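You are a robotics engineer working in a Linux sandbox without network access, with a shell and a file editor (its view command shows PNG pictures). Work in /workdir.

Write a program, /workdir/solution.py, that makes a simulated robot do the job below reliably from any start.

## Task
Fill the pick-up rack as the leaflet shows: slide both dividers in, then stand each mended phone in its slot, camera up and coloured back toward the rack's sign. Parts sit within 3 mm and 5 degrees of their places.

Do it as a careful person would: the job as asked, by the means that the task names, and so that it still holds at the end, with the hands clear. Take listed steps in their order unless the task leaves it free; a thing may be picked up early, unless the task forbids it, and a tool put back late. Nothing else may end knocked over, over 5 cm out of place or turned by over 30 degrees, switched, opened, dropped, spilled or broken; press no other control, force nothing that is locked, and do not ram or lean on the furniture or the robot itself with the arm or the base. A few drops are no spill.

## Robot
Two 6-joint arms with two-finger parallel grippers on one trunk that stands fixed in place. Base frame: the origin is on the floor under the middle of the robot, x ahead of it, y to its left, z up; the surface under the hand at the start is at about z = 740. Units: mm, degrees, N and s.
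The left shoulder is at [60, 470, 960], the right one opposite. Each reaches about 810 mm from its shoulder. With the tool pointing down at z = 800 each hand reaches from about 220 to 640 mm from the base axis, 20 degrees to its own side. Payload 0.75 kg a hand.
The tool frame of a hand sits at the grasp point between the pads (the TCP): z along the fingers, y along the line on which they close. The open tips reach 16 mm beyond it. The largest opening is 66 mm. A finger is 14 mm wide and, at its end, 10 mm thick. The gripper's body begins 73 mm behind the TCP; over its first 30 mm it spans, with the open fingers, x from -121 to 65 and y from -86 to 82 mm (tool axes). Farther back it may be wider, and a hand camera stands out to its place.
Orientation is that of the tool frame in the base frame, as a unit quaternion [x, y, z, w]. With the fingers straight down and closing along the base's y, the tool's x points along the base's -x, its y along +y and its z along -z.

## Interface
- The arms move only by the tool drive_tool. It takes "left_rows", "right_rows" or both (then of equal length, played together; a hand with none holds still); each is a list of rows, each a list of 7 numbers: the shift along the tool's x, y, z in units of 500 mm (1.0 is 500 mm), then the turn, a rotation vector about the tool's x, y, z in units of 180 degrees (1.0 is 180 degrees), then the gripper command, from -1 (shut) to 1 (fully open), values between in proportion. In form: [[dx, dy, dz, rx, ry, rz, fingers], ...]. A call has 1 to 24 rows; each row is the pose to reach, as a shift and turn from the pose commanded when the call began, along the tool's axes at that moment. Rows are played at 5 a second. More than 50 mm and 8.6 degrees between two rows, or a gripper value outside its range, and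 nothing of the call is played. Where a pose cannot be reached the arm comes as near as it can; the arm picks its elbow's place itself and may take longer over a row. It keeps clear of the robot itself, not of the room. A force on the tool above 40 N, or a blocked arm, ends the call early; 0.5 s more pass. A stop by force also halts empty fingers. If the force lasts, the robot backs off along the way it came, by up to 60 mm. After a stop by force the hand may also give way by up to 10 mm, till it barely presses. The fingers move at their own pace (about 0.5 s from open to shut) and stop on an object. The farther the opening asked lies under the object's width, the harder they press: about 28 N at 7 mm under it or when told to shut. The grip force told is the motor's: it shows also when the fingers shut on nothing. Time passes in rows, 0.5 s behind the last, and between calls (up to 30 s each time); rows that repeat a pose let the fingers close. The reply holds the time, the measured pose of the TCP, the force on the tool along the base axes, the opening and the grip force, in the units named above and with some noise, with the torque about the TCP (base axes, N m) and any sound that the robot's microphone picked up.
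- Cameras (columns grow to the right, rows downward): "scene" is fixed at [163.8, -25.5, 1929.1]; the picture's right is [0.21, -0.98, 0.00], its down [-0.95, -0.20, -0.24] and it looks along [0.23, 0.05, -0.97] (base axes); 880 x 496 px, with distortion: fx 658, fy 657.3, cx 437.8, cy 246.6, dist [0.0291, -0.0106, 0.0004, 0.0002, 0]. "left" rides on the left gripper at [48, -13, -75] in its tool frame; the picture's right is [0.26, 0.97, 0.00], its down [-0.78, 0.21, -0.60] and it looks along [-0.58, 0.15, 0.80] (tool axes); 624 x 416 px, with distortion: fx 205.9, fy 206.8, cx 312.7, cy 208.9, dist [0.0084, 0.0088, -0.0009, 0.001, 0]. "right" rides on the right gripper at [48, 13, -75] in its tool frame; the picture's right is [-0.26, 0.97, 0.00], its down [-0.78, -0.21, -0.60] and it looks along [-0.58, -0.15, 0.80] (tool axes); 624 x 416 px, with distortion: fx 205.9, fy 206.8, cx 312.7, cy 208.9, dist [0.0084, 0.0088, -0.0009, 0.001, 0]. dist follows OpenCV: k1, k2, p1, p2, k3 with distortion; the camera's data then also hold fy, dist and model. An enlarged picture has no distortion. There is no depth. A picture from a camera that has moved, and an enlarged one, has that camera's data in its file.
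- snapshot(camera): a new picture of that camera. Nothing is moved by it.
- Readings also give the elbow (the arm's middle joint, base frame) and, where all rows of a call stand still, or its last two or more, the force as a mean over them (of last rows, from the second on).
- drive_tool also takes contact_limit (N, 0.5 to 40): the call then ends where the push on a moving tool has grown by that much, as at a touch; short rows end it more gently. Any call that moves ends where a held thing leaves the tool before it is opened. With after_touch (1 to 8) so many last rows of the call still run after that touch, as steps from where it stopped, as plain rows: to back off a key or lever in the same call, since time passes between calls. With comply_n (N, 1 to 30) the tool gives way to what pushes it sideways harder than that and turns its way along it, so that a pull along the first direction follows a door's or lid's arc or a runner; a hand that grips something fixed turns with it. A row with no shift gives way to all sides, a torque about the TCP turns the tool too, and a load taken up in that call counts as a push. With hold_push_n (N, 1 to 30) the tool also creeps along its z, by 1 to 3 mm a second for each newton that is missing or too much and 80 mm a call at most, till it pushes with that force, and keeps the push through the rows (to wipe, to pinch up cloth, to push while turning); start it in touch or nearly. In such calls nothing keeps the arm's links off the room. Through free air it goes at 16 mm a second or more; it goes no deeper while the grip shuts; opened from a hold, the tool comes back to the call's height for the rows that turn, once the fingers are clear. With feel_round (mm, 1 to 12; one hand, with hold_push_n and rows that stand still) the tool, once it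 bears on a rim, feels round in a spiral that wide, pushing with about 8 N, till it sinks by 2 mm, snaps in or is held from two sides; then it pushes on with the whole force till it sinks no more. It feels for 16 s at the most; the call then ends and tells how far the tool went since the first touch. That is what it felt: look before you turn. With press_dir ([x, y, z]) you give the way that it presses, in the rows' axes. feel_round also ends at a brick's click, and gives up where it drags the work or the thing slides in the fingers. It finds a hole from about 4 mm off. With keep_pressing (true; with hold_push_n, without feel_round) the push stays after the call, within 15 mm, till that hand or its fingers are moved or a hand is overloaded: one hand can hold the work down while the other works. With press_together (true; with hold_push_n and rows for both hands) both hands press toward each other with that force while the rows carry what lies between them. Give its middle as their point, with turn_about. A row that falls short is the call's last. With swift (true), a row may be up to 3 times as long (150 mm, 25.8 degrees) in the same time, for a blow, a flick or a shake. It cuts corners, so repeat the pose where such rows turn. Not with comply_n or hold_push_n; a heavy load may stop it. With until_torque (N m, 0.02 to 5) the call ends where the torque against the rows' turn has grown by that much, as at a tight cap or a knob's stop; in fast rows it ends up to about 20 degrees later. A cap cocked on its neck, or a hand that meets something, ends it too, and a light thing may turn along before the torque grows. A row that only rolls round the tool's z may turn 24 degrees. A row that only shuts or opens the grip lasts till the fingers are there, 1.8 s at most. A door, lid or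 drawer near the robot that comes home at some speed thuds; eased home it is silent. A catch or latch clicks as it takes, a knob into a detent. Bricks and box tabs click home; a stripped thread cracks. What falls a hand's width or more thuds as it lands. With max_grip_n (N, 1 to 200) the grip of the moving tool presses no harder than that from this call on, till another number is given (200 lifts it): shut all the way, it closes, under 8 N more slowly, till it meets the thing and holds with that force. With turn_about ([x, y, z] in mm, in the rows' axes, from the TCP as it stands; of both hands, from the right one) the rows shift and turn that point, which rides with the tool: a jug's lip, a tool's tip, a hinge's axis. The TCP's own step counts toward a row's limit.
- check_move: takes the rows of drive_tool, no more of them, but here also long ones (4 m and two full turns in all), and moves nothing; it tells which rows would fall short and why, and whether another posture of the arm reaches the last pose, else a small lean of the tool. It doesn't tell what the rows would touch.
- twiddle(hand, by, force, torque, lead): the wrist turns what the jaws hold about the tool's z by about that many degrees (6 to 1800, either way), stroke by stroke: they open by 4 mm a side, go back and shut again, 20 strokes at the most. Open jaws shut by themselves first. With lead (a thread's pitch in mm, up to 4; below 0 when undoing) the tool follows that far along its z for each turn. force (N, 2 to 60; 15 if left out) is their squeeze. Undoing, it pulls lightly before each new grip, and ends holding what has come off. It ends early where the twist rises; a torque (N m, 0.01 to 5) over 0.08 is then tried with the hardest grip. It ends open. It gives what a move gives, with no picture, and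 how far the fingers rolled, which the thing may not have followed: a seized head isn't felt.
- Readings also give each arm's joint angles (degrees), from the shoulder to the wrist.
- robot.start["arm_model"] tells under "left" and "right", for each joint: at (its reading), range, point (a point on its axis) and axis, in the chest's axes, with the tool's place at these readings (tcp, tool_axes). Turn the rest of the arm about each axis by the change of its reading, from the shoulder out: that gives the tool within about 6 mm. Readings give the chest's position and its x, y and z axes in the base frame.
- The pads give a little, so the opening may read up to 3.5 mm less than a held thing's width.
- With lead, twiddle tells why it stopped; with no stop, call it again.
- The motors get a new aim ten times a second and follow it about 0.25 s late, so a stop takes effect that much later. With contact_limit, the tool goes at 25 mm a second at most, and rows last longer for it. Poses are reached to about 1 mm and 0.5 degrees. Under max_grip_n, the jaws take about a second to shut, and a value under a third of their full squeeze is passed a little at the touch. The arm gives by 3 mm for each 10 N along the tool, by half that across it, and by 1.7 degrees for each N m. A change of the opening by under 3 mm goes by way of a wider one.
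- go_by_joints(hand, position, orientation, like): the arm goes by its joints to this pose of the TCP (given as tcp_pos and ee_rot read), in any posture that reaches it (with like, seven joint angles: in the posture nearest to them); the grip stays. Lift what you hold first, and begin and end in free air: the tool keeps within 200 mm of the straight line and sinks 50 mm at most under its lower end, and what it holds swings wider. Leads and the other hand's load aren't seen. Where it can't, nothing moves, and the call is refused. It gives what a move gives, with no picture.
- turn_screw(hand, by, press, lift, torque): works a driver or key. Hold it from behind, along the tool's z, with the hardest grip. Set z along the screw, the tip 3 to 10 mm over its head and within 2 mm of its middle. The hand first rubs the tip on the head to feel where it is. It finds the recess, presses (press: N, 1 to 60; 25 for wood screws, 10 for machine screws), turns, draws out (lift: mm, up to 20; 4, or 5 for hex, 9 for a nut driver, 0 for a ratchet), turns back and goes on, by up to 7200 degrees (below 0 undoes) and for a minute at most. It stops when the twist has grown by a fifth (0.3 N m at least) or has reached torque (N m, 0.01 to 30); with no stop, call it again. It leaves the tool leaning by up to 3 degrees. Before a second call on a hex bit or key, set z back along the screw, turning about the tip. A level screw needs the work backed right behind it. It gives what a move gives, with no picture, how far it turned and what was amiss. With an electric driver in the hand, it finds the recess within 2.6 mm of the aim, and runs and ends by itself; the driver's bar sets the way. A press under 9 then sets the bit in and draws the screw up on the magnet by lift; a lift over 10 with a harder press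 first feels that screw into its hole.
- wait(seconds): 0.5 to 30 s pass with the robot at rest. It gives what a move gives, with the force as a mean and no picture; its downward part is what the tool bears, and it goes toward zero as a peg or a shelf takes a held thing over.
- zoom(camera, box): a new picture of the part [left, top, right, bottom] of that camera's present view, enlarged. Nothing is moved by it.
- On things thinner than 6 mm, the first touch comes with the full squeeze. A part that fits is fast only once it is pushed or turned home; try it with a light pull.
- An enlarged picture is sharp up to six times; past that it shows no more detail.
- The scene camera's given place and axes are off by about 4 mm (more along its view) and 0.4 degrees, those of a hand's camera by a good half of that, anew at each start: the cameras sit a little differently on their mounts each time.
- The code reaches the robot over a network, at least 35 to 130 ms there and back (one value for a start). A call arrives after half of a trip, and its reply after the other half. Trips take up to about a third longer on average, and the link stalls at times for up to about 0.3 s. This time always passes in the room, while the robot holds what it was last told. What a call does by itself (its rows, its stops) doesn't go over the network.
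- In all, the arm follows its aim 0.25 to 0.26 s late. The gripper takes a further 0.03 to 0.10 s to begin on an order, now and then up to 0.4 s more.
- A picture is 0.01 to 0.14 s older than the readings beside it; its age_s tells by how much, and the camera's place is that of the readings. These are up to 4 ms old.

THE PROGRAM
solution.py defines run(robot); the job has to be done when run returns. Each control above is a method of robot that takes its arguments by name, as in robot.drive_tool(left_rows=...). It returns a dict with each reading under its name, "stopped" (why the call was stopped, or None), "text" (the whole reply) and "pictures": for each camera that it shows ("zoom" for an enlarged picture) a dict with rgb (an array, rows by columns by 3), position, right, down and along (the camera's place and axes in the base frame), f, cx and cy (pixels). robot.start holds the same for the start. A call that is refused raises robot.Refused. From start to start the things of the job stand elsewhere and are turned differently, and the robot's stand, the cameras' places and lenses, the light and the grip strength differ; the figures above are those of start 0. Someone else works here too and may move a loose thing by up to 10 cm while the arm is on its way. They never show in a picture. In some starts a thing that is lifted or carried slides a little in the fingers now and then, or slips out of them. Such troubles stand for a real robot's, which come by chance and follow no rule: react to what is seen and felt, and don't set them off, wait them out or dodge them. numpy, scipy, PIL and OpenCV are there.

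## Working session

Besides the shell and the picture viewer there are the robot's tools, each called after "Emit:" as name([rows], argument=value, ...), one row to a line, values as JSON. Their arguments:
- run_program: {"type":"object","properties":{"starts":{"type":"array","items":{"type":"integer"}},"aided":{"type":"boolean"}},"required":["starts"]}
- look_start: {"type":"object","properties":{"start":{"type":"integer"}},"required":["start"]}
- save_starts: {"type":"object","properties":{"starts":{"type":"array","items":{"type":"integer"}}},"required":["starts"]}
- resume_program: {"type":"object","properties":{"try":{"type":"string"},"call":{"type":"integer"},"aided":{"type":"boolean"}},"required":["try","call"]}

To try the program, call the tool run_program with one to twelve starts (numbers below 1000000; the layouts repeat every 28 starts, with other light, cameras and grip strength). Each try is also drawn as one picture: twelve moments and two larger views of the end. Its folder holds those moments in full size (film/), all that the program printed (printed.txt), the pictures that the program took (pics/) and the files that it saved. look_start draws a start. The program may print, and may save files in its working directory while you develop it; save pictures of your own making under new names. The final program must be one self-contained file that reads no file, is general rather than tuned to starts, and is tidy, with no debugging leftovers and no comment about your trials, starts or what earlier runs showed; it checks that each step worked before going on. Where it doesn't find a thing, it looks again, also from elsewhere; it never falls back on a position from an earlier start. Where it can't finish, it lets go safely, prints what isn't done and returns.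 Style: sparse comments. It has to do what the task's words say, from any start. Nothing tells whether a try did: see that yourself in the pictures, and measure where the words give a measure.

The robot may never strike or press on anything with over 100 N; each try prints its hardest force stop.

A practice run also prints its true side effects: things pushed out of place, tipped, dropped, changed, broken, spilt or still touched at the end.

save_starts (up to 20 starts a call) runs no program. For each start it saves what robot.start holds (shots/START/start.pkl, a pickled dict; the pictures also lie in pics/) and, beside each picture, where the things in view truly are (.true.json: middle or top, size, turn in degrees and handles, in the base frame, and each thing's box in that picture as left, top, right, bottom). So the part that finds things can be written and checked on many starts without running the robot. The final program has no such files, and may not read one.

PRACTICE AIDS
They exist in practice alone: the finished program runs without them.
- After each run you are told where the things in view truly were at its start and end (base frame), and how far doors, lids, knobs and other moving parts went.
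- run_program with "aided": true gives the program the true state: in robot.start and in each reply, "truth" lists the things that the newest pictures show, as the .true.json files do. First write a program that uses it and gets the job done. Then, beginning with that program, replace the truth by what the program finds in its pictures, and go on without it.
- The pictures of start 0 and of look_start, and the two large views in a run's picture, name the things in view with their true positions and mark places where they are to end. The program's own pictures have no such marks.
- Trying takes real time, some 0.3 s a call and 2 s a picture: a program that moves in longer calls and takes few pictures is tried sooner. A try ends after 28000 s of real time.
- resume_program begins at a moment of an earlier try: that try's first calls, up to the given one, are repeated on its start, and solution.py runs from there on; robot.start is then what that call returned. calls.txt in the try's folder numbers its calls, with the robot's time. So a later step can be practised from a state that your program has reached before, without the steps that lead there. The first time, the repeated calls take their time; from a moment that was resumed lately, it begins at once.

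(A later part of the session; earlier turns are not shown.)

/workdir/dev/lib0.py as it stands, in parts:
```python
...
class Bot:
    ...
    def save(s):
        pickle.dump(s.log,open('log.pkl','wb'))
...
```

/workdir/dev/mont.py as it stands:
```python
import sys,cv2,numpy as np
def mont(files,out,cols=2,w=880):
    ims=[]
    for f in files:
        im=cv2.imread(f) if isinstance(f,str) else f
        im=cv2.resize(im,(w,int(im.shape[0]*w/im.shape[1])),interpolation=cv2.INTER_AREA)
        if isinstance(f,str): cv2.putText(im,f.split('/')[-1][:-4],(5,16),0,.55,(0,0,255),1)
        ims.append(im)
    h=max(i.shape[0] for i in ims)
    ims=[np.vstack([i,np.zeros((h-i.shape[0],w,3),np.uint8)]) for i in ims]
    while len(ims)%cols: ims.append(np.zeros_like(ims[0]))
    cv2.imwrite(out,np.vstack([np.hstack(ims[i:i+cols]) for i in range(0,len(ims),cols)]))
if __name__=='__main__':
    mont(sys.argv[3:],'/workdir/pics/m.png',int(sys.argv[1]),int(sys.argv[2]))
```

```bash
cd /workdir/dev; cat v.sh; for s in 32 38 30; do echo "== $s"; grep -n -E '^ >|^[A-Z]|MOVED|HOLD|STOPPED' ../runs/021_start$s/dbg.txt | cut -c1-150 | head -90; done; ls ../runs/021_start32 | head; ls ../shots
```

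```text
# compact trace: v.sh run from to
grep -v ' scene ' /workdir/runs/$1/dbg.txt | sed -e 's/  */ /g' -e 's/\[ /[/g' -e 's/ \]/]/g' -e 's/\. / /g' -e 's/\.\]/]/g' | awk -v a=$2 -v b=$3 '{ if (match($0, / c[0-9]+/)) c = substr($0, RSTART+2, RLENGTH-2)+0; if (c >= a && c <= b) print }' | cut -c1-${4:-170}
== 32
19: > calibrate 20 t 7.9 right rack 
33: > calibrate 37 t 49.0 left white phone 
61: > draw_rack_near 66 t 76.4
62: > pick 66 t 76.4 right divider
74:  HOLD right flat final tip [-0.  19.3 82.7] dir [  0.  -0. -10.] q [  46.   40.   72.   -2.   70. -108.]
78: > insert 79 t 105.1 right divider
91: > seat 91 t 122.9 right divider
95: > review 94 t 126.4 right divider
100: > pick 96 t 130.2 left divider
112:  HOLD right flat final tip [-0.  19.9 82.7] dir [ -0.  -0. -10.] q [  43.   31.   88.   -1.   61. -110.]
116: > insert 108 t 146.7 left divider
129: > seat 120 t 164.7 left divider
133: > review 123 t 167.7 left divider
138: > draw_rack_near 125 t 171.7
139: > pick 125 t 171.7 orange phone
147:  HOLD right wide  tip [-0.  -0.3 -2.9] dir [ -0.   0. -10.] q [ 33.  21. 130.  -1.  28. -67.]
151: > hand_over 135 t 185.2 right
163:  HOLD left flat  tip [  1.2 -22.   -0. ] dir [ 0. 10. -0.] q [-69.  40.  66.  47.  64.  65.]
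168: > hand_over 150 t 209.4 left
181:  HOLD right flat final tip [-5.3 38.6 -0. ] dir [ 3.4 -9.4  0. ] q [ 38.  33. 107. 132.  52. -16.]
186: > insert 165 t 236.9 orange phone
196: > seat 173 t 251.0 orange phone
212: > review 185 t 259.4 orange phone
219: > pick 187 t 262.9 blue phone
228:  HOLD left wide  tip [-0.  -4.  -6.5] dir [-0.  -6.4 -7.7] q [-36.  58.  62.  37.  30. -63.]
232: > hand_over 198 t 276.8 left
244:  HOLD right wide final tip [-0.  37.4  3.9] dir [ 0.  -8.7  5. ] q [ 44.  29.  87.  58.  32. -70.]
249: > insert 211 t 296.6 blue phone
259: > seat 220 t 313.0 blue phone
276: > review 234 t 323.1 blue phone
288: > pick 236 t 326.4 white phone
295:  MOVED c245 short phone mat [381.0, 118.0, 745.0] -73.0 -> [383.0, 114.0, 745.0] -72.0 tilt 0
297:  HOLD left wide  tip [ 0.   0.3 -9.7] dir [  0.  -0. -10.] q [-45.  34. 101.  -4.  43. 115.]
301: > hand_over 247 t 342.0 left
313:  HOLD right flat final tip [-1.6 38.5 -0. ] dir [ -0. -10.   0.] q [ 31.  38.  66.  46.  64. 143.]
318: > insert 260 t 360.0 white phone
328: > seat 270 t 381.1 white phone
339: > review 278 t 386.3 white phone
353: > draw_rack_near 286 t 399.0
354: > pick 286 t 399.0 black phone
366:  HOLD left wide  tip [-0.  -9.9 -6.2] dir [ 0.   7.3 -6.8] q [-26.  62.  54.  38.  35. -66.]
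370: > hand_over 303 t 427.7 left
383:  HOLD right flat final tip [-3.7 37.5 -0. ] dir [ 1.8 -9.8  0. ] q [ 33.  37. 101. 107.  54. 142.]
388: > insert 318 t 451.4 black phone
398: > seat 327 t 473.3 black phone
408: > review 334 t 478.1 black phone
428: > straighten 336 t 481.6 black phone
436:  HOLD right flat final tip [-2.2 37.7 -0. ] dir [ 1.7 -9.9  0. ] q [ 11.  40.  65.  -1.  63. -10.]
438: > seat 344 t 494.5 black phone
477: > review 382 t 528.8 black phone
497: > straighten 384 t 532.2 black phone
505:  HOLD right flat final tip [-2.6 38.7  0. ] dir [ 1.8 -9.8 -0. ] q [  7.  42.  60.   8.  69. -15.]
507: > seat 392 t 544.4 black phone
518: > review 402 t 554.0 black phone
538: > pick 404 t 557.6 pink phone
550:  HOLD left wide  tip [-0.  -0.  -7.9] dir [ -0.  -0. -10.] q [-49.  47.  74.  -4.  57. -67.]
551:  MOVED c413 red mended phone [395.0, 75.0, 755.0] 108.0 -> [397.0, 71.0, 798.0] 109.0 tilt 0
555: > hand_over 414 t 572.0 left
556:  MOVED c415 red mended phone [397.0, 71.0, 798.0] 109.0 -> [431.0, 35.0, 896.0] 156.0 tilt 53
568:  HOLD right flat final tip [-0.5 37.7 -0. ] dir [ -0. -10.   0.] q [  51.   29.   79.   12.   38. -109.]
573: > insert 428 t 592.3 pink phone
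575:  MOVED c430 red mended phone [431.0, 35.0, 896.0] 156.0 -> [572.0, -233.0, 973.0] 75.0 tilt 77
576:  MOVED c431 red mended phone [572.0, -233.0, 973.0] 75.0 -> [540.0, -405.0, 908.0] 23.0 tilt 90
581:  MOVED c434 red mended phone [540.0, -405.0, 908.0] 23.0 -> [543.0, -401.0, 897.0] 24.0 tilt 90
583:  MOVED c435 red mended phone [543.0, -401.0, 897.0] 24.0 -> [544.0, -400.0, 881.0] 24.0 tilt 90
585:  MOVED c436 red mended phone [544.0, -400.0, 881.0] 24.0 -> [543.0, -400.0, 873.0] 24.0 tilt 90
587:  MOVED c437 red mended phone [543.0, -400.0, 873.0] 24.0 -> [543.0, -400.0, 839.0] 23.0 tilt 90
589: > seat 437 t 608.9 pink phone
593:  MOVED c440 red mended phone [543.0, -400.0, 839.0] 23.0 -> [542.0, -401.0, 835.0] 23.0 tilt 90
595:  MOVED c441 red mended phone [542.0, -401.0, 835.0] 23.0 -> [543.0, -401.0, 828.0] 23.0 tilt 90
602: > review 445 t 614.8 pink phone
626: > pick 447 t 618.0 green phone
635:  HOLD right wide  tip [  0.  -36.8  -4.5] dir [-0.   7.3 -6.8] q [ 50.  65.  52. -58.  45.  92.]
639: > hand_over 459 t 638.0 right
652:  HOLD left flat  tip [-1.  -0.6 -0. ] dir [10. -0. -0.] q [-32.  53.  62. -74.  73.   5.]
657: > hand_over 472 t 654.9 left
670:  HOLD right flat final tip [-0.6 38.4  0. ] dir [ -0. -10.  -0.] q [35. 39. 82. 71. 56. 72.]
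675: > insert 486 t 678.5 green phone
686: > seat 496 t 697.0 green phone
701: > review 507 t 704.3 green phone
729: > draw_rack_near 509 t 707.2
730: > pick 509 t 707.2 purple phone
739:  HOLD right wide  tip [0.  0.3 1.3] dir [-0.   1.7 -9.8] q [27. 53. 65. 12. 45. 30.]
743: > hand_over 520 t 725.2 right
755:  HOLD left flat  tip [  0.6 -23.2   0. ] dir [ 0. 10. -0.] q [-51.  33.  78. -22.  32. 125.]
760: > hand_over 534 t 745.8 left
773:  HOLD right flat final tip [-4.7 47.  -0. ] dir [ 3.4 -9.4  0. ] q [ 37.  45.  92. 136.  60. -72.]
778: > insert 549 t 771.7 purple phone
788: > seat 558 t 788.2 purple phone
806: > review 572 t 797.9 purple phone
== 38
47: > calibrate 39 t 10.7 right purple phone 
65: > calibrate 59 t 77.0 left blue phone 
113: > search 105 t 110.0 rack
125: > draw_rack_near 113 t 140.1
126: > search 113 t 140.1 right divider
139: > pick 122 t 154.1 right divider
151:  HOLD right flat final tip [-0.  21.3 83.1] dir [  0.   0. -10.] q [  46.   26.   98.   -3.   59. -122.]
155: > insert 135 t 174.4 right divider
169: > seat 148 t 196.6 right divider
173: > review 151 t 200.0 right divider
178: > pick 153 t 203.5 left divider
190:  HOLD right flat final tip [ 0.  20.6 83.2] dir [ -0.  -0. -10.] q [  43.   20.  106.   -3.   55. -124.]
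194: > insert 166 t 222.1 left divider
207: > seat 179 t 242.5 left divider
211: > review 182 t 245.9 left divider
216: > draw_rack_near 184 t 249.9
217: > search 184 t 249.9 orange phone
227: > pick 194 t 255.9 orange phone
232:Trying again: the orange phone is not where it was.
233: > recover 198 t 266.5
250: > pick 216 t 272.9 orange phone
255:Trying again: the orange phone is not where it was.
256: > recover 219 t 285.1
273: > pick 236 t 290.6 orange phone
278:Trying again: the orange phone is not where it was.
279: > recover 239 t 302.3
296: > pick 256 t 307.1 orange phone
301:Trying again: the orange phone is not where it was.
302: > recover 260 t 320.1
319: > pick 278 t 326.6 orange phone
320: > drag 279 t 326.6 orange phone
325:Trying again: the orange phone is not where it was.
326: > recover 281 t 338.7
343: > pick 298 t 343.6 orange phone
348:Leaving it for now: the orange phone is not where it was.
350: > pick 304 t 363.0 blue phone
358:  HOLD left wide  tip [-0.  13.6 -8.3] dir [ 0.  -1.7 -9.9] q [-29.  59.  51.  -1.  61. -14.]
362: > hand_over 314 t 375.0 left
375:  HOLD right flat final tip [-0.4 38.1  0. ] dir [ -0. -10.  -0.] q [  48.   24.   86.   11.   43. -128.]
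380: > insert 328 t 397.4 blue phone
391: > seat 338 t 416.3 blue phone
401: > review 345 t 421.6 blue phone
408: > search 347 t 425.2 white phone
417: > pick 356 t 425.2 white phone
427:  HOLD left wide  tip [ 0.  -1.8  9. ] dir [ 0.  -1.7  9.8] q [-19.  56.  57.  -2.  56.  -3.]
428:  MOVED c365 black mended phone [616.0, 263.0, 755.0] 76.0 -> [616.0, 264.0, 798.0] 76.0 tilt 0
432: > show 366 t 442.2 left
433:  MOVED c367 black mended phone [616.0, 264.0, 798.0] 76.0 -> [453.0, 148.0, 930.0] 141.0 tilt 60
434:  MOVED c368 black mended phone [453.0, 148.0, 930.0] 141.0 -> [443.0, 116.0, 1015.0] 156.0 tilt 117
440: > hand_over 370 t 449.3 left
441:  MOVED c371 black mended phone [443.0, 116.0, 1015.0] 156.0 -> [394.0, 38.0, 888.0] 92.0 tilt 58
442:  MOVED c372 black mended phone [394.0, 38.0, 888.0] 92.0 -> [424.0, 9.0, 878.0] 12.0 tilt 29
455:  HOLD right flat final tip [ 0.3 38.   0. ] dir [ -0. -10.  -0.] q [ 34.  37.  85.  73.  54. -28.]
460: > insert 384 t 472.5 white phone
462:  MOVED c386 black mended phone [424.0, 9.0, 878.0] 12.0 -> [433.0, -287.0, 922.0] -24.0 tilt 89
467:  MOVED c389 black mended phone [433.0, -287.0, 922.0] -24.0 -> [433.0, -284.0, 905.0] -24.0 tilt 89
469:  MOVED c390 black mended phone [433.0, -284.0, 905.0] -24.0 -> [432.0, -285.0, 889.0] -24.0 tilt 89
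471:  MOVED c391 black mended phone [432.0, -285.0, 889.0] -24.0 -> [432.0, -285.0, 881.0] -24.0 tilt 89
473:  MOVED c392 black mended phone [432.0, -285.0, 881.0] -24.0 -> [432.0, -285.0, 854.0] -24.0 tilt 89
475: > seat 392 t 486.6 white phone
479:  MOVED c395 black mended phone [432.0, -285.0, 854.0] -24.0 -> [432.0, -285.0, 847.0] -24.0 tilt 89
484:  MOVED c398 black mended phone [432.0, -285.0, 847.0] -24.0 -> [434.0, -285.0, 853.0] -24.0 tilt 90
487:  MOVED c400 black mended phone [434.0, -285.0, 853.0] -24.0 -> [434.0, -286.0, 864.0] -24.0 tilt 90
489:  MOVED c401 black mended phone [434.0, -286.0, 864.0] -24.0 -> [435.0, -286.0, 853.0] -24.0 tilt 90
491:  MOVED c402 black mended phone [435.0, -286.0, 853.0] -24.0 -> [434.0, -287.0, 846.0] -24.0 tilt 90
498: > review 406 t 496.5 white phone
515: > pick 410 t 504.0 orange phone
520:Trying again: the orange phone is not where it was.
521: > recover 413 t 510.1
533: > pick 425 t 515.8 orange phone
538:Trying again: the orange phone is not where it was.
539: > recover 429 t 529.1
551: > pick 441 t 534.9 orange phone
556:Trying again: the orange phone is not where it was.
557: > recover 445 t 547.6
569: > pick 458 t 554.4 orange phone
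570: > drag 459 t 554.4 orange phone
575:Trying again: the orange phone is not where it was.
576: > recover 461 t 566.0
588: > pick 473 t 571.5 orange phone
593:Trying again: the orange phone is not where it was.
594: > recover 476 t 583.8
607: > pick 489 t 590.0 orange phone
612:Leaving it for now: the orange phone is not where it was.
614: > straighten 495 t 609.4 blue phone
622:  HOLD right flat final tip [ 0.4 38.2 -0. ] dir [ -0. -10.   0.] q [20. 29. 80. -4. 73. 41.]
624: > seat 503 t 619.3 blue phone
633:  MOVED c512 blue mended phone [510.0, -325.0, 847.0] -24.0 -> [512.0, -320.0, 847.0] -24.0 tilt 89
635: > review 512 t 628.2 blue phone
646: > pick 514 t 631.5 orange phone
== 30
19: > calibrate 20 t 9.8 right rack 
25:  MOVED c28 pick-up rack [407.0, -388.0, 788.0] -33.0 -> [368.0, -428.0, 788.0] -29.0 tilt 0
38:Trying again: the rack is not where it was.
39: > recover 38 t 53.6
59: > calibrate 55 t 59.1 right rack 
73: > calibrate 74 t 107.2 left pink phone 
101: > draw_rack_near 104 t 135.5
102: > pick 104 t 135.5 right divider
114:  HOLD right flat final tip [ 0.  21.2 83.9] dir [ -0.   0. -10.] q [  43.   22.  103.   -1.   58. -131.]
118: > insert 117 t 165.9 right divider
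131: > seat 130 t 186.4 right divider
135: > review 133 t 190.3 right divider
140: > pick 135 t 193.6 left divider
152:  HOLD right flat final tip [-0.  20.8 83.7] dir [  0.   0. -10.] q [  37.   16.  113.    2.   52. -140.]
156: > insert 148 t 210.8 left divider
169: > seat 161 t 230.5 left divider
173: > review 164 t 234.4 left divider
178: > draw_rack_near 166 t 236.9
179: > pick 166 t 236.9 orange phone
188:  HOLD left wide  tip [ -0.  -10.1  -8.1] dir [-0.   5.  -8.7] q [-69.  62.  52.  30.  61. -85.]
192: > hand_over 178 t 257.5 left
204:  HOLD right flat final tip [ 0.1 37.6 -0. ] dir [ -0. -10.   0.] q [ 22.  46.  69.  66.  79. 118.]
209: > insert 191 t 273.7 orange phone
219: > seat 201 t 292.8 orange phone
233: > review 212 t 300.5 orange phone
240: > pick 214 t 303.1 blue phone
248:  HOLD left wide  tip [ -0.  -16.8  -7.5] dir [-0.  -5.  -8.7] q [-39.  59.  57.  18.  39. -40.]
252: > hand_over 224 t 315.6 left
264:  HOLD right wide final tip [-0.  37.3  3.3] dir [ 0.  -9.4  3.4] q [ 49.  31.  80.  39.  30. -52.]
269: > insert 237 t 334.1 blue phone
280: > seat 246 t 351.5 blue phone
304:  MOVED c266 blue mended phone [395.0, -377.0, 849.0] -29.0 -> [404.0, -363.0, 800.0] -29.0 tilt 110
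307: > review 267 t 364.5 blue phone
336:Trying again: the blue phone does not stand in its slot.
337: > recover 277 t 386.3
347: > search 287 t 390.7 blue phone
351: > review 291 t 390.7 blue phone
379:Trying again: the blue phone does not stand in its slot.
380: > recover 299 t 408.6
390: > search 309 t 412.9 blue phone
409: > pick 331 t 435.9 blue phone
426:Trying again: the fingers do not get round the blue phone.
427: > recover 343 t 452.4
439: > search 354 t 458.3 blue phone
459:Trying again: the blue phone is not to be seen.
460: > recover 378 t 484.4
470: > search 388 t 488.5 blue phone
490:Trying again: the blue phone is not to be seen.
491: > recover 412 t 515.4
501: > search 422 t 518.7 blue phone
521: > pick 445 t 543.7 blue phone
539:Leaving it for now: the fingers do not get round the blue phone.
543: > pick 458 t 565.0 white phone
551:  HOLD left wide  tip [ 0.  -2.  -9.1] dir [ 0.  -1.7 -9.8] q [-45.  43.  84. -11.  59. 138.]
555: > hand_over 469 t 579.6 left
567:  HOLD right flat final tip [ 0.3 38.   0. ] dir [  0. -10.  -0.] q [ 33.  43.  62.  56.  70. 127.]
572: > insert 482 t 597.7 white phone
582: > seat 491 t 615.2 white phone
593: > review 499 t 620.1 white phone
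604: > pick 501 t 622.9 blue phone
622:Trying again: the fingers do not get round the blue phone.
623: > recover 512 t 641.1
634: > search 522 t 646.9 blue phone
655:Trying again: the blue phone is not to be seen.
656: > recover 547 t 672.7
665: > search 556 t 675.6 blue phone
684:Trying again: the blue phone is not to be seen.
685: > recover 579 t 701.0
694: > search 588 t 704.9 blue phone
717:Trying again: the blue phone is not to be seen.
718: > recover 615 t 732.8
727: > search 624 t 737.6 blue phone
749:Trying again: the blue phone is not to be seen.
750: > recover 650 t 765.3
759: > search 659 t 769.2 blue phone
782:Leaving it for now: the blue phone is not to be seen.
784: > search 687 t 799.7 blue phone
801:Trying again: the blue phone is not to be seen.
802: > recover 708 t 820.8
811: > search 717 t 824.1 blue phone
834: > pick 744 t 851.0 blue phone
835: > drag 745 t 851.0 blue phone
836:Trying again: the blue phone is out of reach.
837: > recover 745 t 851.0
846: > search 754 t 858.4 blue phone
864: > pick 775 t 879.4 blue phone
875:  MOVED c783 green mended phone [597.0, -68.0, 755.0] 53.0 -> [600.0, -69.0, 754.0] 52.0 tilt 10
876:  MOVED c783 black mended phone [682.0, 216.0, 750.0] -88.0 -> [688.0, 216.0, 750.0] -86.0 tilt 8
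877:  MOVED c783 long phone mat [561.0, 4.0, 745.0] -99.0 -> [565.0, 3.0, 745.0] -100.0 tilt 0
882:Trying again: the fingers do not get round the blue phone.
calls.txt
dbg.txt
f001_c008.jpg
f002_c008.jpg
f003_c009.jpg
f004_c010.jpg
f005_c011.jpg
f006_c012.jpg
f007_c013.jpg
f008_c014.jpg
0
1
10
11
12
13
2
3
4
5
6
7
8
9
```

```bash
cd /workdir/dev; sed -n 1,18p ../runs/021_start32/dbg.txt | cut -c1-170; echo; sed -n 1,46p ../runs/021_start38/dbg.txt | cut -c1-170; ls ../runs/021_start38/pics | head -5; ls ../shots/10 ../shots/10/pics
```

```text
    go c1-2 right at [ 290. -700. 1030.] q [-45.  -7. 103.   0.  84.  -1.] off [ 0.9 -1.4 -2.8 -0.1 -0.3 -0.3] w 66.0
    go c3-4 left at [ 290.  700. 1030.] q [ 45.  -6. 103.  -0.  83.  -0.] off [-0.7 -1.5 -2.2  0.1 -0.3 -0. ] w 65.9
  f001 c8 scene rack q 0.71 n 796 d [  5.7 -12.9  -3.    0.2  -0.5   4.8] err [ 4.7  0.8 -2.5] yaw -0.2 (tilt 1/0)
  f002 c8 scene rack q 0.15 n 1403 d [-1.8 -3.8 12.5 -2.3 -1.8  2. ] err [-1.9 14.4 13. ] yaw 177.0 (tilt 3/0)
  f003 c9 scene rack q 0.72 n 795 d [ 0.3 -0.2 -2.9  0.1 -0.4 -0. ] err [ 4.7  0.5 -2.4] yaw -0.2 (tilt 0/0)
  f004 c10 scene white phone q 0.92 n 184 col 0.6 plain 0.96 end -4.30 d [ 0.7  0.4 -3.6 -0.4 -0.2  0.3] err [ 6.4 -0.5 -3.6] yaw -179.7 (tilt 0/0)
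  f005 c11 scene blue phone q 0.91 n 168 col 0.9 plain 1.00 end 1.88 d [-1.5 -1.9 -0.5 -0.1 -0.4 -0.4] err [ 5.8  0.4 -0.5] yaw -0.4 (tilt 0/0)
  f006 c12 scene orange phone q 0.92 n 114 col 1.3 plain 1.00 end 3.90 d [-0.  -0.5 -2.8  0.8 -0.5 -1.4] err [ 1.6 14.6  8.2] yaw -0.4 (tilt 1/0)
  f007 c13 scene green phone q 0.86 n 155 col 0.8 plain 0.95 end -2.18 d [ 0.5 -0.5 -2.  -0.3 -0.3  0.7] err [ 6.6 -1.1 -2. ] yaw 179.7 (tilt 0/0)
  f008 c14 scene pink phone q 0.18 n 105 col 0.9 plain 0.22 end 0.37 d [ 1.5  3.4 -2.5 -0.7 -3.9 -1.3] err [ 20.6 -15.9  -2.5] yaw -154.3 (tilt 4/0)
  f009 c15 scene pink phone q 0.84 n 174 col 2.4 plain 1.00 end 3.00 d [-3.9 -0.7 -4.4 -0.1 -0.2  1. ] err [  60.8 -173.    -4.4] yaw 179.0 (tilt 0/0)
  f010 c16 scene black phone q 0.74 n 171 col 1.0 plain 1.00 end -3.09 d [-0.1 -4.6  0.4  6.5 -0.9 -7.1] err [3.9 1.7 4.4] yaw 179.9 (tilt 7/7)
  f011 c17 scene yellow phone q 0.84 n 160 col 1.8 plain 1.00 end -2.54 d [-1.1 -0.7 -0.3 -0.1 -0.4  0.6] err [ 5.1  0.8 -0.3] yaw 179.6 (tilt 0/0)
  f012 c18 scene purple phone q 0.91 n 142 col 0.7 plain 0.98 end -1.85 d [ -0.9   1.3   0.2   2.  -17.4   6.7] err [4.  2.9 1.2] yaw 179.6 (tilt 18/18)
  f013 c19 scene left divider q 0.81 n 138 col 0.6 d [ 4.1  3.4 -1.9 -0.3 -1.   2.2] err [ 4.9  2.  -1.9] yaw 0.2 (tilt 1/2)
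  f014 c19 scene left divider q 0.10 n 130 col 6.0 d [-1.7 -1.3  3.7  0.2  0.5  1.8] err [3.8 4.7 3.7] yaw 179.8 (tilt 1/2)
  f015 c20 scene right divider q 0.86 n 140 col 0.5 d [ 4.6  4.  -0.9 -0.  -1.4  2.2] err [ 4.2  2.3 -0.9] yaw 0.2 (tilt 1/2)
  f016 c20 scene right divider q 0.34 n 130 col 0.5 d [-2.2 -1.7  4.2  0.1  0.8  1.8] err [3.  4.9 4.2] yaw 179.8 (tilt 1/2)

    go c1-2 right at [ 290. -700. 1030.] q [-45.  -6. 103.   0.  83.  -0.] off [ 0.   0.1 -0.5 -0.2 -0.  -0.2] w 66.0
    go c3-4 left at [ 290.  700. 1030.] q [ 45.  -7. 103.  -0.  83.   0.] off [ 1.4  1.1 -1.2 -0.  -0.2  0.3] w 66.0
  f001 c8 scene rack q 0.17 n 1072 d [ 3.5 -3.6 14.8 -0.1 -0.6 -0.8] err [269.5 255.1  15.3] yaw 114.2 (tilt 1/0)
  f002 c8 scene rack q 0.20 n 1053 d [ 7.8 12.6 -1.5 -0.2  0.  -0.2] err [279.  244.4  -1.1] yaw -65.2 (tilt 0/0)
  f003 c9 scene rack q 0.08 n 753 d [-1.9 17.5  3.2 -0.7 -0.8  1.6] err [180.7 134.4   3.7] yaw 74.6 (tilt 1/0)
  f004 c9 scene rack q 0.07 n 937 d [-1.7 -7.8  7.7 -0.1  2.3  1.3] err [190.  129.4   8.1] yaw -105.7 (tilt 2/0)
  f005 c10 scene rack q 0.12 n 1238 d [ 3.8  1.  -3.8  0.3  1.7  2.5] err [ 165.8 -225.9   -3.3] yaw -157.5 (tilt 2/0)
  f006 c10 scene rack q 0.11 n 1090 d [ -0.7  -1.4 -10.8  -0.8  -1.2   2.9] err [ 169.2 -226.2  -10.3] yaw 22.9 (tilt 1/0)
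  f007 c11 scene rack q 0.10 n 784 d [ 11.  -14.8  11.9   0.5   1.6  -0. ] err [-181.1 -205.1   12.4] yaw -157.0 (tilt 2/0)
  f008 c11 scene rack q 0.08 n 526 d [ -5.8  -4.4 -10.4   0.1  -0.9  -0.4] err [-175.7 -224.9   -9.9] yaw 22.6 (tilt 1/0)
  f009 c12 scene white phone q 0.41 n 126 col 0.6 plain 0.08 end -0.10 d [ 0.   0.   0.   1.7  2.9 -0.2] err [255.  374.5   0. ] yaw 161.8 (tilt 3/9)
  f010 c13 scene white phone q 0.69 n 130 col 0.5 plain 0.08 end -0.43 d [-0.5 -1.  -0.2 -0.9 -0.6 -0.9] err [ 56.  314.   -0.2] yaw 158.1 (tilt 1/9)
  f011 c14 scene white phone q 0.49 n 71 col 0.5 plain 0.06 end -0.14 d [-0.4  0.9 -2.4 -3.   2.7 -0.1] err [ 17.8 281.1  -2.4] yaw -116.2 (tilt 4/9)
  f012 c15 scene white phone q 0.35 n 98 col 0.6 plain 0.20 end 2.80 d [-2.3  0.1 -2.  -2.9 -4.7  0.9] err [437.7 404.6  -2. ] yaw 69.1 (tilt 6/9)
  f013 c16 scene blue phone q 0.91 n 142 col 0.3 plain 0.99 end 2.64 d [-1.1 -1.   1.   0.5 -0.8 -0.3] err [ 1.7 17.3  1. ] yaw 0.7 (tilt 1/0)
  f014 c17 scene orange phone q 0.29 n 138 col 0.5 plain 0.13 end 0.90 d [ 0.  -0.   0.1  0.1  2.2  0. ] err [ 76.5 411.5   0.1] yaw -176.0 (tilt 2/0)
  f015 c18 scene orange phone q 0.48 n 108 col 0.7 plain 0.99 end 1.55 d [  9.4  -3.1  15.7 -20.   -1.3   8.7] err [ -21.8 -157.4   15.7] yaw 139.8 (tilt 20/0)
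  f016 c19 scene orange phone q 0.47 n 127 col 1.8 plain 0.89 end -2.06 d [-3.9 -3.4 -9.5  1.4  2.   1. ] err [ 57.5 612.6  -9.5] yaw -176.9 (tilt 2/0)
  f017 c20 scene orange phone q 0.09 n 114 col 5.1 plain 0.54 end -3.16 d [ 0.3  2.5 -4.8 -1.9  1.7  0.6] err [ 68.8 371.5  -4.8] yaw -86.5 (tilt 3/0)
  f018 c21 scene green phone q 0.25 n 139 col 1.5 plain 0.97 end -1.60 d [ 3.9  0.5  1.7  7.9 -3.7  1.7] err [-294.6 -111.5    1.7] yaw 104.4 (tilt 9/0)
  f019 c22 scene green phone q 0.16 n 166 col 1.5 plain 0.95 end -0.43 d [ 10.9   0.5   9.5  11.5 -12.2  -3.8] err [ 96.7 -15.7   9.5] yaw 115.9 (tilt 17/0)
  f020 c23 scene green phone q 0.05 n 123 col 2.1 plain 0.48 end -2.44 d [ 3.9 -0.8  7.3 -4.8  8.7  0.7] err [ -90.2 -479.8    7.3] yaw 148.4 (tilt 10/0)
  f021 c24 scene green phone q 0.16 n 133 col 1.4 plain 0.97 end 2.79 d [ -3.    2.5  -5.7   5.2 -13.    0.4] err [-278.9  600.3   -5.7] yaw -174.1 (tilt 14/0)
  f022 c25 scene pink phone q 0.39 n 80 col 3.4 plain 0.04 end 0.00 d [-1.3 -1.7 10.8 15.   8.  -1.8] err [ 76.6 192.   12.8] yaw 73.3 (tilt 17/18)
  f023 c26 scene black phone q 0.74 n 141 col 0.4 plain 0.39 end 2.79 d [ -6.3  -1.9  -7.7   2.3 -16.    3.6] err [ 4.2 20.4 -7.7] yaw 2.3 (tilt 16/0)
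  f024 c27 scene black phone q 0.50 n 120 col 1.1 plain 0.73 end -3.26 d [-2.4  3.3 -4.1 -6.6 -1.   6.8] err [-56.4 183.5  -4.1] yaw 106.8 (tilt 7/0)
  f025 c28 scene black phone q 0.59 n 132 col 1.0 plain 0.17 end -2.84 d [ 2.7 -9.3 11.  -0.9 21.9  4.4] err [-261.4 -486.2   11. ] yaw -1.5 (tilt 22/0)
  f026 c29 scene black phone q 0.51 n 97 col 1.6 plain 0.98 end 0.00 d [ 3.7 -3.5 -7.3 -3.3 -1.1 -5.1] err [ 37.9 301.2  -7.3] yaw -78.1 (tilt 4/0)
  f027 c30 scene yellow phone q 0.91 n 120 col 0.5 plain 1.00 end -3.80 d [-1.3  1.   0.8  0.4 -0.5  2.7] err [ 1.7 15.5  0.8] yaw -179.3 (tilt 1/0)
  f028 c31 scene purple phone q 0.91 n 57 col 0.5 plain 0.99 end 0.27 d [13.   1.1 -0.7 -0.4 -4.1 -9.9] err [-4.7  3.8  8.3] yaw 0.1 (tilt 4/4)
  f029 c32 scene left divider q 0.21 n 111 col 0.7 d [ 0.9  1.  -2.1 -0.1 -0.6  0.8] err [-48.    2.1  -2.1] yaw -82.2 (tilt 1/2)
  f030 c32 scene left divider q 0.19 n 105 col 0.6 d [-0.2  0.3  0.6  0.   0.7  1.3] err [-47.    3.2   0.6] yaw 98.3 (tilt 1/2)
  f031 c33 scene left divider q 0.09 n 109 col 3.1 d [-0.1 -1.1  2.9 -0.  -0.2  1.7] err [ 61.4 498.6   2.9] yaw -50.3 (tilt 0/2)
  f032 c33 scene left divider q 0.15 n 131 col 2.8 d [ 1.3  2.1  6.9 -0.2  0.1  1.8] err [ 61.9 500.1   6.9] yaw 129.8 (tilt 0/2)
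  f033 c34 scene left divider q 0.14 n 92 col 1.4 d [ 1.5 -3.1 -2.7  0.1  0.5 -1.5] err [ 40.3 697.1  -2.7] yaw -12.5 (tilt 0/2)
  f034 c34 scene left divider q 0.10 n 113 col 1.4 d [ 3.  -0.5  8.5  0.1 -0.  -0.3] err [ 45.8 699.9   8.5] yaw 168.7 (tilt 0/2)
  f035 c35 scene left divider q 0.71 n 43 col 0.8 d [ 2.7 -0.9  7.8  0.3 -0.2 -1.1] err [-3.6 -2.1  7.8] yaw -172.1 (tilt 0/2)
  f036 c35 scene left divider q 0.89 n 49 col 0.5 d [-5.9  1.3 10.7 -0.7 -1.2 -8.8] err [-2.3  2.2 10.7] yaw 0.2 (tilt 1/2)
  f037 c36 scene right divider q 0.09 n 109 col 3.2 d [-0.2 -1.1  3.  -0.  -0.2  1.7] err [ 61.4 498.6   3. ] yaw -50.3 (tilt 0/2)
  f038 c36 scene right divider q 0.14 n 131 col 2.7 d [ 1.3  2.1  7.  -0.2  0.1  1.8] err [ 61.9 500.1   7. ] yaw 129.8 (tilt 0/2)
  f039 c37 scene right divider q 0.16 n 93 col 1.4 d [ 2.  -3.5 -3.3  0.1  0.5 -0.6] err [ 39.7 696.9  -3.3] yaw -11.6 (tilt 1/2)
  f040 c37 scene right divider q 0.08 n 112 col 1.4 d [ 3.2 -1.   8.3  0.   0.1 -0.2] err [ 46.4 700.    8.3] yaw 168.8 (tilt 0/2)
  f041 c38 scene right divider q 0.02 n 90 col 4.9 d [-0.1  0.3  0.2 -0.  -0.   0. ] err [ 44.3 500.    0.2] yaw -10.0 (tilt 0/2)
  f042 c38 scene right divider q 0.08 n 121 col 4.4 d [ 0.6 -0.   1.8  0.2  0.3 -1.5] err [ 44.6 500.7   1.8] yaw 168.5 (tilt 0/2)
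  f043 c39 scene right divider q 0.22 n 135 col 0.6 d [-1.8  1.4  1.5  0.6  3.9 -9.3] err [-134.7   31.1    1.4] yaw 116.7 (tilt 4/2)
  f044 c39 scene right divider q 0.06 n 139 col 1.0 d [ 1.6  0.5 -2.5 -0.   0.7 -0.6] err [-137.8   28.7   -2.5] yaw -54.6 (tilt 1/2)
000_left.json
000_left.png
000_right.json
000_right.png
000_scene.json
../shots/10:
pics
start.pkl

../shots/10/pics:
000_left.json
000_left.png
000_left.true.json
000_right.json
000_right.png
000_right.true.json
000_scene.json
000_scene.png
000_scene.true.json
```

```bash
cd /workdir/dev; sed -n 269,312p ../runs/021_start30/dbg.txt | sed -e 's/  */ /g' | cut -c1-190
```

```text
 > insert 237 t 334.1 blue phone
 go c237-238 left at [ 290. 700. 1030.] q [ 46. -6. 103. -3. 82. 1.] off [-1.2 0.5 -0.5 0. -0.4 0. ] w 65.8
 go c238-240 right at [ 390.1 -391. 974.9] q [ 18. 4. 102. -8. 84. 140.] off [ 0.1 -0.2 0.3 0.1 0.1 -0.3] w 58.5
 f141 c241 right blue phone q 0.90 n 52 col 0.7 d [-0.4 -1.9 -1.9 -0.6 -0. 0.1] err [-0.7 -8.3 -2. ] yaw -0.2 (tilt 89/100)
 f142 c241 right blue phone q 0.90 n 52 col 0.7 d [-0.2 -3.2 -1.7 0.6 0.1 -0. ] err [-0.6 -8.6 -3.3] yaw -0.1 (tilt 89/100)
 f143 c242 right rack q 0.61 n 740 d [ 1.1 -0.6 0.5 -0.2 0.1 -0. ] err [4.9 1.2 1. ] yaw 0.6 (tilt 0/0)
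 f144 c242 right rack q 0.62 n 719 d [ 1.1 -0.6 0.5 -0.1 0. -0. ] err [4.9 1.2 1. ] yaw 0.6 (tilt 0/0)
 line c243 right off [ 0.4 -0.1 -0.3 -0. 0. -0.1] F [2.3 1.4 6.2] w 58.5 foot [-0.1 0.4 57.2]
 line c244 right off [ 0.6 -0. -1.6 -0.1 0.2 0.1] F [2.7 1.3 5.9] w 58.5 foot [ 0.2 1.4 42.5]
 line c245 right off [ 1.4 0.3 -1.5 -0.2 0.4 -0. ] F [2.7 2.8 6.7] w 58.5 foot [ 0.7 2.6 34.2]
 line c246 right off [ 2.3 0.3 -2.7 -0.2 0.8 0.1] F [4.7 4.2 7. ] w 58.5 foot [0.7 4.3 8.3]
 > seat 246 t 351.5 blue phone
 f145 c247 right blue phone q 0.90 n 52 col 0.8 d [-0.1 -2.5 -1.7 -0.2 0. 0.1] err [-1.7 -9.9 -3.4] yaw 0.6 (tilt 89/104)
 f146 c247 right blue phone q 0.90 n 50 col 0.7 d [-0.3 -2. -6.5 3.8 0.1 0.3] err [ 0.5 -5.6 -2.9] yaw 0.7 (tilt 85/104)
 f147 c248 right rack q 0.71 n 589 d [ 0. 0.5 0. -0.1 0.1 0. ] err [5.3 1.7 0.5] yaw 0.6 (tilt 0/0)
 line c249 right off [ 1.6 -1.4 -1.4 -0.2 0.6 0. ] F [2.9 1.9 4.4] w 58.5 foot [-1. 3.1 6.1]
 line c250 right off [ 1.9 -0.7 -0.4 0.1 0.2 0.1] F [-14.4 -2.1 -3.5] w 58.5 foot [-0.8 2.4 5. ]
 line c251 right off [ 0.1 -0.3 -0.1 -0.2 0.1 0.1] F [-0.8 1.1 -9.7] w 58.5 foot [ 0.1 0.2 16.1]
 line c252 right off [ 0.2 0.6 -2. -0.2 0.2 0. ] F [1.8 3. 5.2] w 58.5 foot [0.9 1. 6.9]
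 line c253 right off [ 1.3 1. -2.8 -0.2 0.5 0.1] F [3.7 2.8 7.5] w 58.5 foot [ 1.4 2.8 -0. ]
 f148 c254 right blue phone q 0.90 n 52 col 0.8 d [-0.1 -2.7 -1.9 0.1 0. 0.1] err [ -2.3 -11.6 -3.8] yaw 0.6 (tilt 89/105)
 f149 c254 right blue phone q 0.91 n 50 col 0.8 d [-0.2 -2.1 -7.9 5.2 0.1 0.3] err [ 0.4 -6.3 -3.1] yaw 0.7 (tilt 84/105)
 f150 c255 right rack q 0.70 n 601 d [-0.1 -0.3 0.7 -0.1 0.1 -0. ] err [5.2 1.5 1.2] yaw 0.6 (tilt 0/0)
 line c256 right off [ 0.5 -0.5 -0.2 -0.1 -0.1 -0. ] F [ -0.8 -0.6 -11.5] w 58.5 foot [-0.3 0.3 5.1]
 line c257 right off [ 0.6 -0.1 -2.7 -0.2 0.2 0. ] F [3.2 1.4 6. ] w 58.5 foot [0.4 1.6 0. ]
 f151 c258 right blue phone q 0.90 n 52 col 0.8 d [-0.2 -2.7 -2. 0.1 0. 0. ] err [ -2.9 -12. -3.9] yaw 0.6 (tilt 90/105)
 f152 c258 right blue phone q 0.90 n 50 col 0.8 d [-0.1 -3.3 -5.7 4.3 0.1 0. ] err [-1. -8.8 -4.5] yaw 0.7 (tilt 86/105)
 f153 c259 right rack q 0.70 n 593 d [-0.4 -0.6 0.7 -0.1 0.1 0.1] err [4.7 1.2 1.2] yaw 0.7 (tilt 0/0)
 line c260 right off [ 0.3 -0.2 -0.5 -0. 0.3 0.2] F [ 0.7 0. -9.8] w 58.5 foot [-0.1 1.1 5.4]
 line c261 right off [ 0.2 0.6 -2.7 -0.5 0.6 0.1] F [4. 3. 6.] w 58.5 foot [1.6 2. 0.1]
 f154 c262 right blue phone q 0.90 n 52 col 0.8 d [-0.1 -2.7 -2.1 0.2 0. 0.1] err [ -2.6 -12.7 -3.8] yaw -0.3 (tilt 89/106)
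 f155 c262 right blue phone q 0.90 n 50 col 0.8 d [-0.1 -3.1 -6.5 4.9 0.1 0.1] err [-0.5 -8.9 -4.2] yaw -0.2 (tilt 85/106)
 f156 c263 right rack q 0.69 n 597 d [-0.3 0.1 0.6 -0.1 0.1 -0.1] err [4.6 1.5 1.1] yaw 0.6 (tilt 0/0)
 line c264 right off [ 0.9 0. 3.2 0.2 -0.2 -0.1] F [-13.8 -3.2 -2.7] w 58.5 foot [-0.4 -0.3 1.7]
 line c265 right off [ 0.4 -0.2 -1. 0.2 0. 0. ] F [2.2 1.7 6.4] w 58.5 foot [-0.5 0.6 -1.6]
 MOVED c266 blue mended phone [395.0, -377.0, 849.0] -29.0 -> [404.0, -363.0, 800.0] -29.0 tilt 110
 grip c266 right 66.0 w 66.0 0.0
 line c267 right off [ 0.2 0.2 -1.8 -0.3 0.2 0.1] F [-0.5 -0.5 -9.5] w 66.0
 > review 267 t 364.5 blue phone
 go c267-268 right at [ 290. -700. 1030.] q [-45. -6. 102. 1. 85. 2.] off [ 0.3 -0. -1.5 0.1 -0.2 0.3] w 66.0
 f157 c269 scene rack q 0.70 n 910 d [-0.8 0.3 2.9 -0. -0.1 -0. ] err [4. 2.2 3.4] yaw -0.4 (tilt 0/0)
 f158 c269 scene blue phone q 0.20 n 44 col 5.8 d [-2.2 -0. -3.1 -0.2 0. 0. ] err [-13.8 -23.7 49.4] yaw 0.7 (tilt 90/110)
 f159 c269 scene blue phone q 0.17 n 47 col 5.9 d [-1.4 0. 1. 0.7 0.1 0. ] err [-17. -31.2 49.1] yaw 0.7 (tilt 84/110)
 f160 c269 scene blue phone q 0.34 n 43 col 5.7 d [-3.7 -0. -1.2 -0.8 0. 0. ] err [-14.2 -21.2 49.1] yaw 0.7 (tilt 84/110)
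```

```bash
cd /workdir/dev; sed -n 240,268p ../runs/021_start30/dbg.txt | sed -e 's/  */ /g' | cut -c1-190; cd ../runs/021_start30; python3 ../../dev/mont.py 3 520 $(ls f13[6-9]_* f14[01]_*)
```

```text
 > pick 214 t 303.1 blue phone
 go c215-216 left at [558.8 100.8 823.5] q [-40. 47. 69. 18. 39. -41.] off [ 1. -0.9 1.4 0. 0. -0.3] w 65.9
 f131 c217 left blue phone q 0.91 n 137 col 0.5 plain 0.97 end 2.34 d [ 0.3 2.2 4.4 -0.3 -0.7 0. ] err [2.5 3. 2.4] yaw -0.2 (tilt 0/0)
 line c218 left off [-0.8 -0.5 -0.4 0. -0.2 -0.1] F [-16.8 14.1 4. ] w 65.9
 f132 c219 left blue phone q 0.91 n 117 col 0.4 plain 0.93 end 2.89 d [ 0.9 -0.4 0.1 -0.1 0.2 0.1] err [3.1 3.8 2.5] yaw -0.0 (tilt 0/0)
 line c220 left off [ 1.5 -0.2 0.1 -0. -0.1 0.1] F [-17.7 13.5 5.6] w 65.9
 line c221 left off [ 1.3 -0.3 -0.2 0.1 0.1 0.2] F [-19.7 16.5 4.3] w 65.9
 grip c222 left 0 w 58.3 25.3
 HOLD left wide tip [ -0. -16.8 -7.5] dir [-0. -5. -8.7] q [-39. 59. 57. 18. 39. -40.]
 line c223 left off [ 1.1 -0.9 0.1 0.3 0.3 0.3] F [-2.7 1.4 -9. ] w 58.3
 f133 c224 left blue phone q 0.90 n 105 col 0.2 d [ 0.3 0.2 0.2 -0.3 -0.1 -0.1] err [3.3 3.7 1.8] yaw -0.4 (tilt 0/0)
 f134 c224 left blue phone q 0.89 n 103 col 0.2 d [ 0.3 0.4 0.3 -0.3 -0.2 -0.1] err [3.2 3.7 1.8] yaw -0.5 (tilt 0/0)
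 > hand_over 224 t 315.6 left
 go c224-225 left at [434.4 70.5 889.2] q [-36. 34. 79. -37. 57. -93.] off [ 0.2 1.1 0.2 -0.1 0.2 -0. ] w 58.3
 f135 c226 left blue phone q 0.93 n 105 col 0.3 d [ 0.3 0.3 0.2 -0.1 -0. -0. ] err [1.1 2.4 1.7] yaw 0.9 (tilt 61/61)
 f136 c226 left blue phone q 0.93 n 103 col 0.4 d [ 0.3 0.4 0.3 -0.2 0. -0. ] err [1.1 2.3 1.9] yaw 1.0 (tilt 61/61)
 go c226-227 right at [403.5 -15.5 989.3] q [ 46. 18. 92. 41. 32. -56.] off [-0.1 -0.9 1.6 -0. 0.1 -0.1] w 66.1
 f137 c228 right blue phone q 0.88 n 55 col 0.3 d [-1.7 -4.9 -0.9 0.3 -0.3 0.4] err [ 4.4 2.4 -3.9] yaw 0.9 (tilt 61/61)
 line c229 right off [-0.1 -0.1 0.3 0.2 -0. -0. ] F [-10.6 -13.8 1. ] w 66.1
 f138 c230 right blue phone q 0.88 n 53 col 0.5 d [-0. 0.3 0.9 0.5 -0. -0.1] err [ 4.6 3. -3.3] yaw 0.8 (tilt 62/61)
 line c231 right off [-0.6 -0.2 0.2 0. -0.1 0.2] F [-12.6 -14.6 -2.3] w 66.1
 line c232 right off [-0.1 -0.4 -0.1 -0.1 0.2 0.1] F [-12.3 -14.1 -0.2] w 66.1
 line c233 right off [-0.2 0.4 0.3 -0.1 0.2 0. ] F [-11.7 -13.8 0.7] w 66.1
 grip c234 right 0 w 58.8 25.0
 HOLD right wide final tip [-0. 37.3 3.3] dir [ 0. -9.4 3.4] q [ 49. 31. 80. 39. 30. -52.]
 grip c235 left 66.0 w 65.8 0.1
 line c236 left off [-0. -0.6 -2.1 0.2 0. 0.1] F [-1.5 0.1 -8.8] w 65.8
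 f139 c237 right blue phone q 0.85 n 50 col 0.7 d [-0.5 1.4 0.4 -0.2 -0.4 -1.4] err [ 5. 2.8 -1.9] yaw -0.2 (tilt 62/61)
 f140 c237 right blue phone q 0.89 n 52 col 0.5 d [ 0.1 2.4 6.9 -7.5 -0.1 -0.4] err [5.7 8.1 1.9] yaw 0.6 (tilt 55/61)
```

View /workdir/pics/m.png

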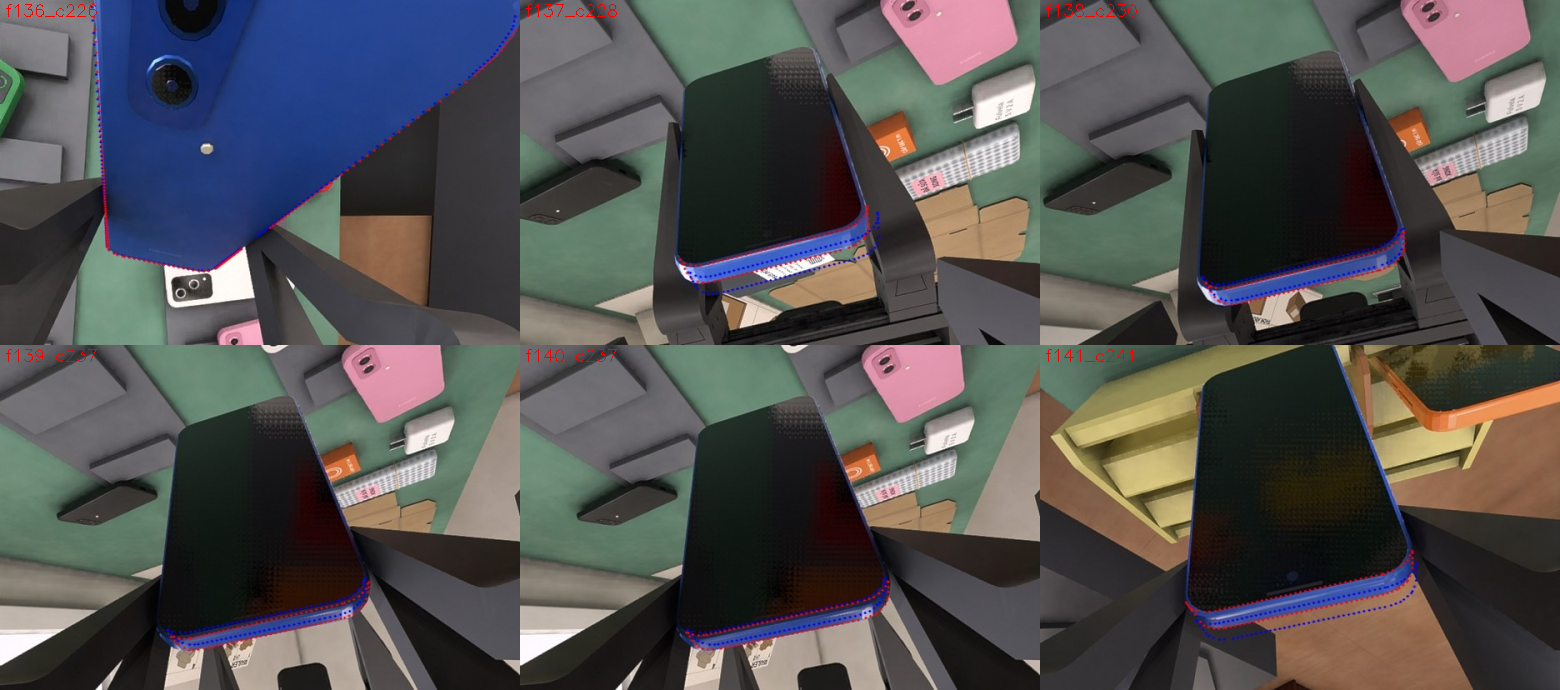

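```bash
cd /workdir/runs/021_start38; ls pics | head -30 | tr '\n' ' '; python3 - <<'E'
from PIL import Image
import glob
a=Image.open(sorted(glob.glob('/workdir/runs/021_start38/pics/*zoom*.png'))[1]); b=Image.open(sorted(glob.glob('/workdir/runs/021_start32/pics/*zoom*.png'))[1])
print(a.size,b.size)
m=Image.new('RGB',(max(a.width,b.width),a.height+b.height)); m.paste(a,(0,0)); m.paste(b,(0,a.height)); m.save('/workdir/pics/m.png')
E
```

```text
000_left.json 000_left.png 000_right.json 000_right.png 000_scene.json 000_scene.png 006_zoom.json 006_zoom.png 007_zoom.json 007_zoom.png 009_zoom.json 009_zoom.png 010_zoom.json 010_zoom.png 011_zoom.json 011_zoom.png 012_zoom.json 012_zoom.png 013_zoom.json 013_zoom.png 015_zoom.json 015_zoom.png 016_zoom.json 016_zoom.png 017_zoom.json 017_zoom.png 018_zoom.json 018_zoom.png 019_zoom.json 019_zoom.png (880, 497) (880, 497)
```

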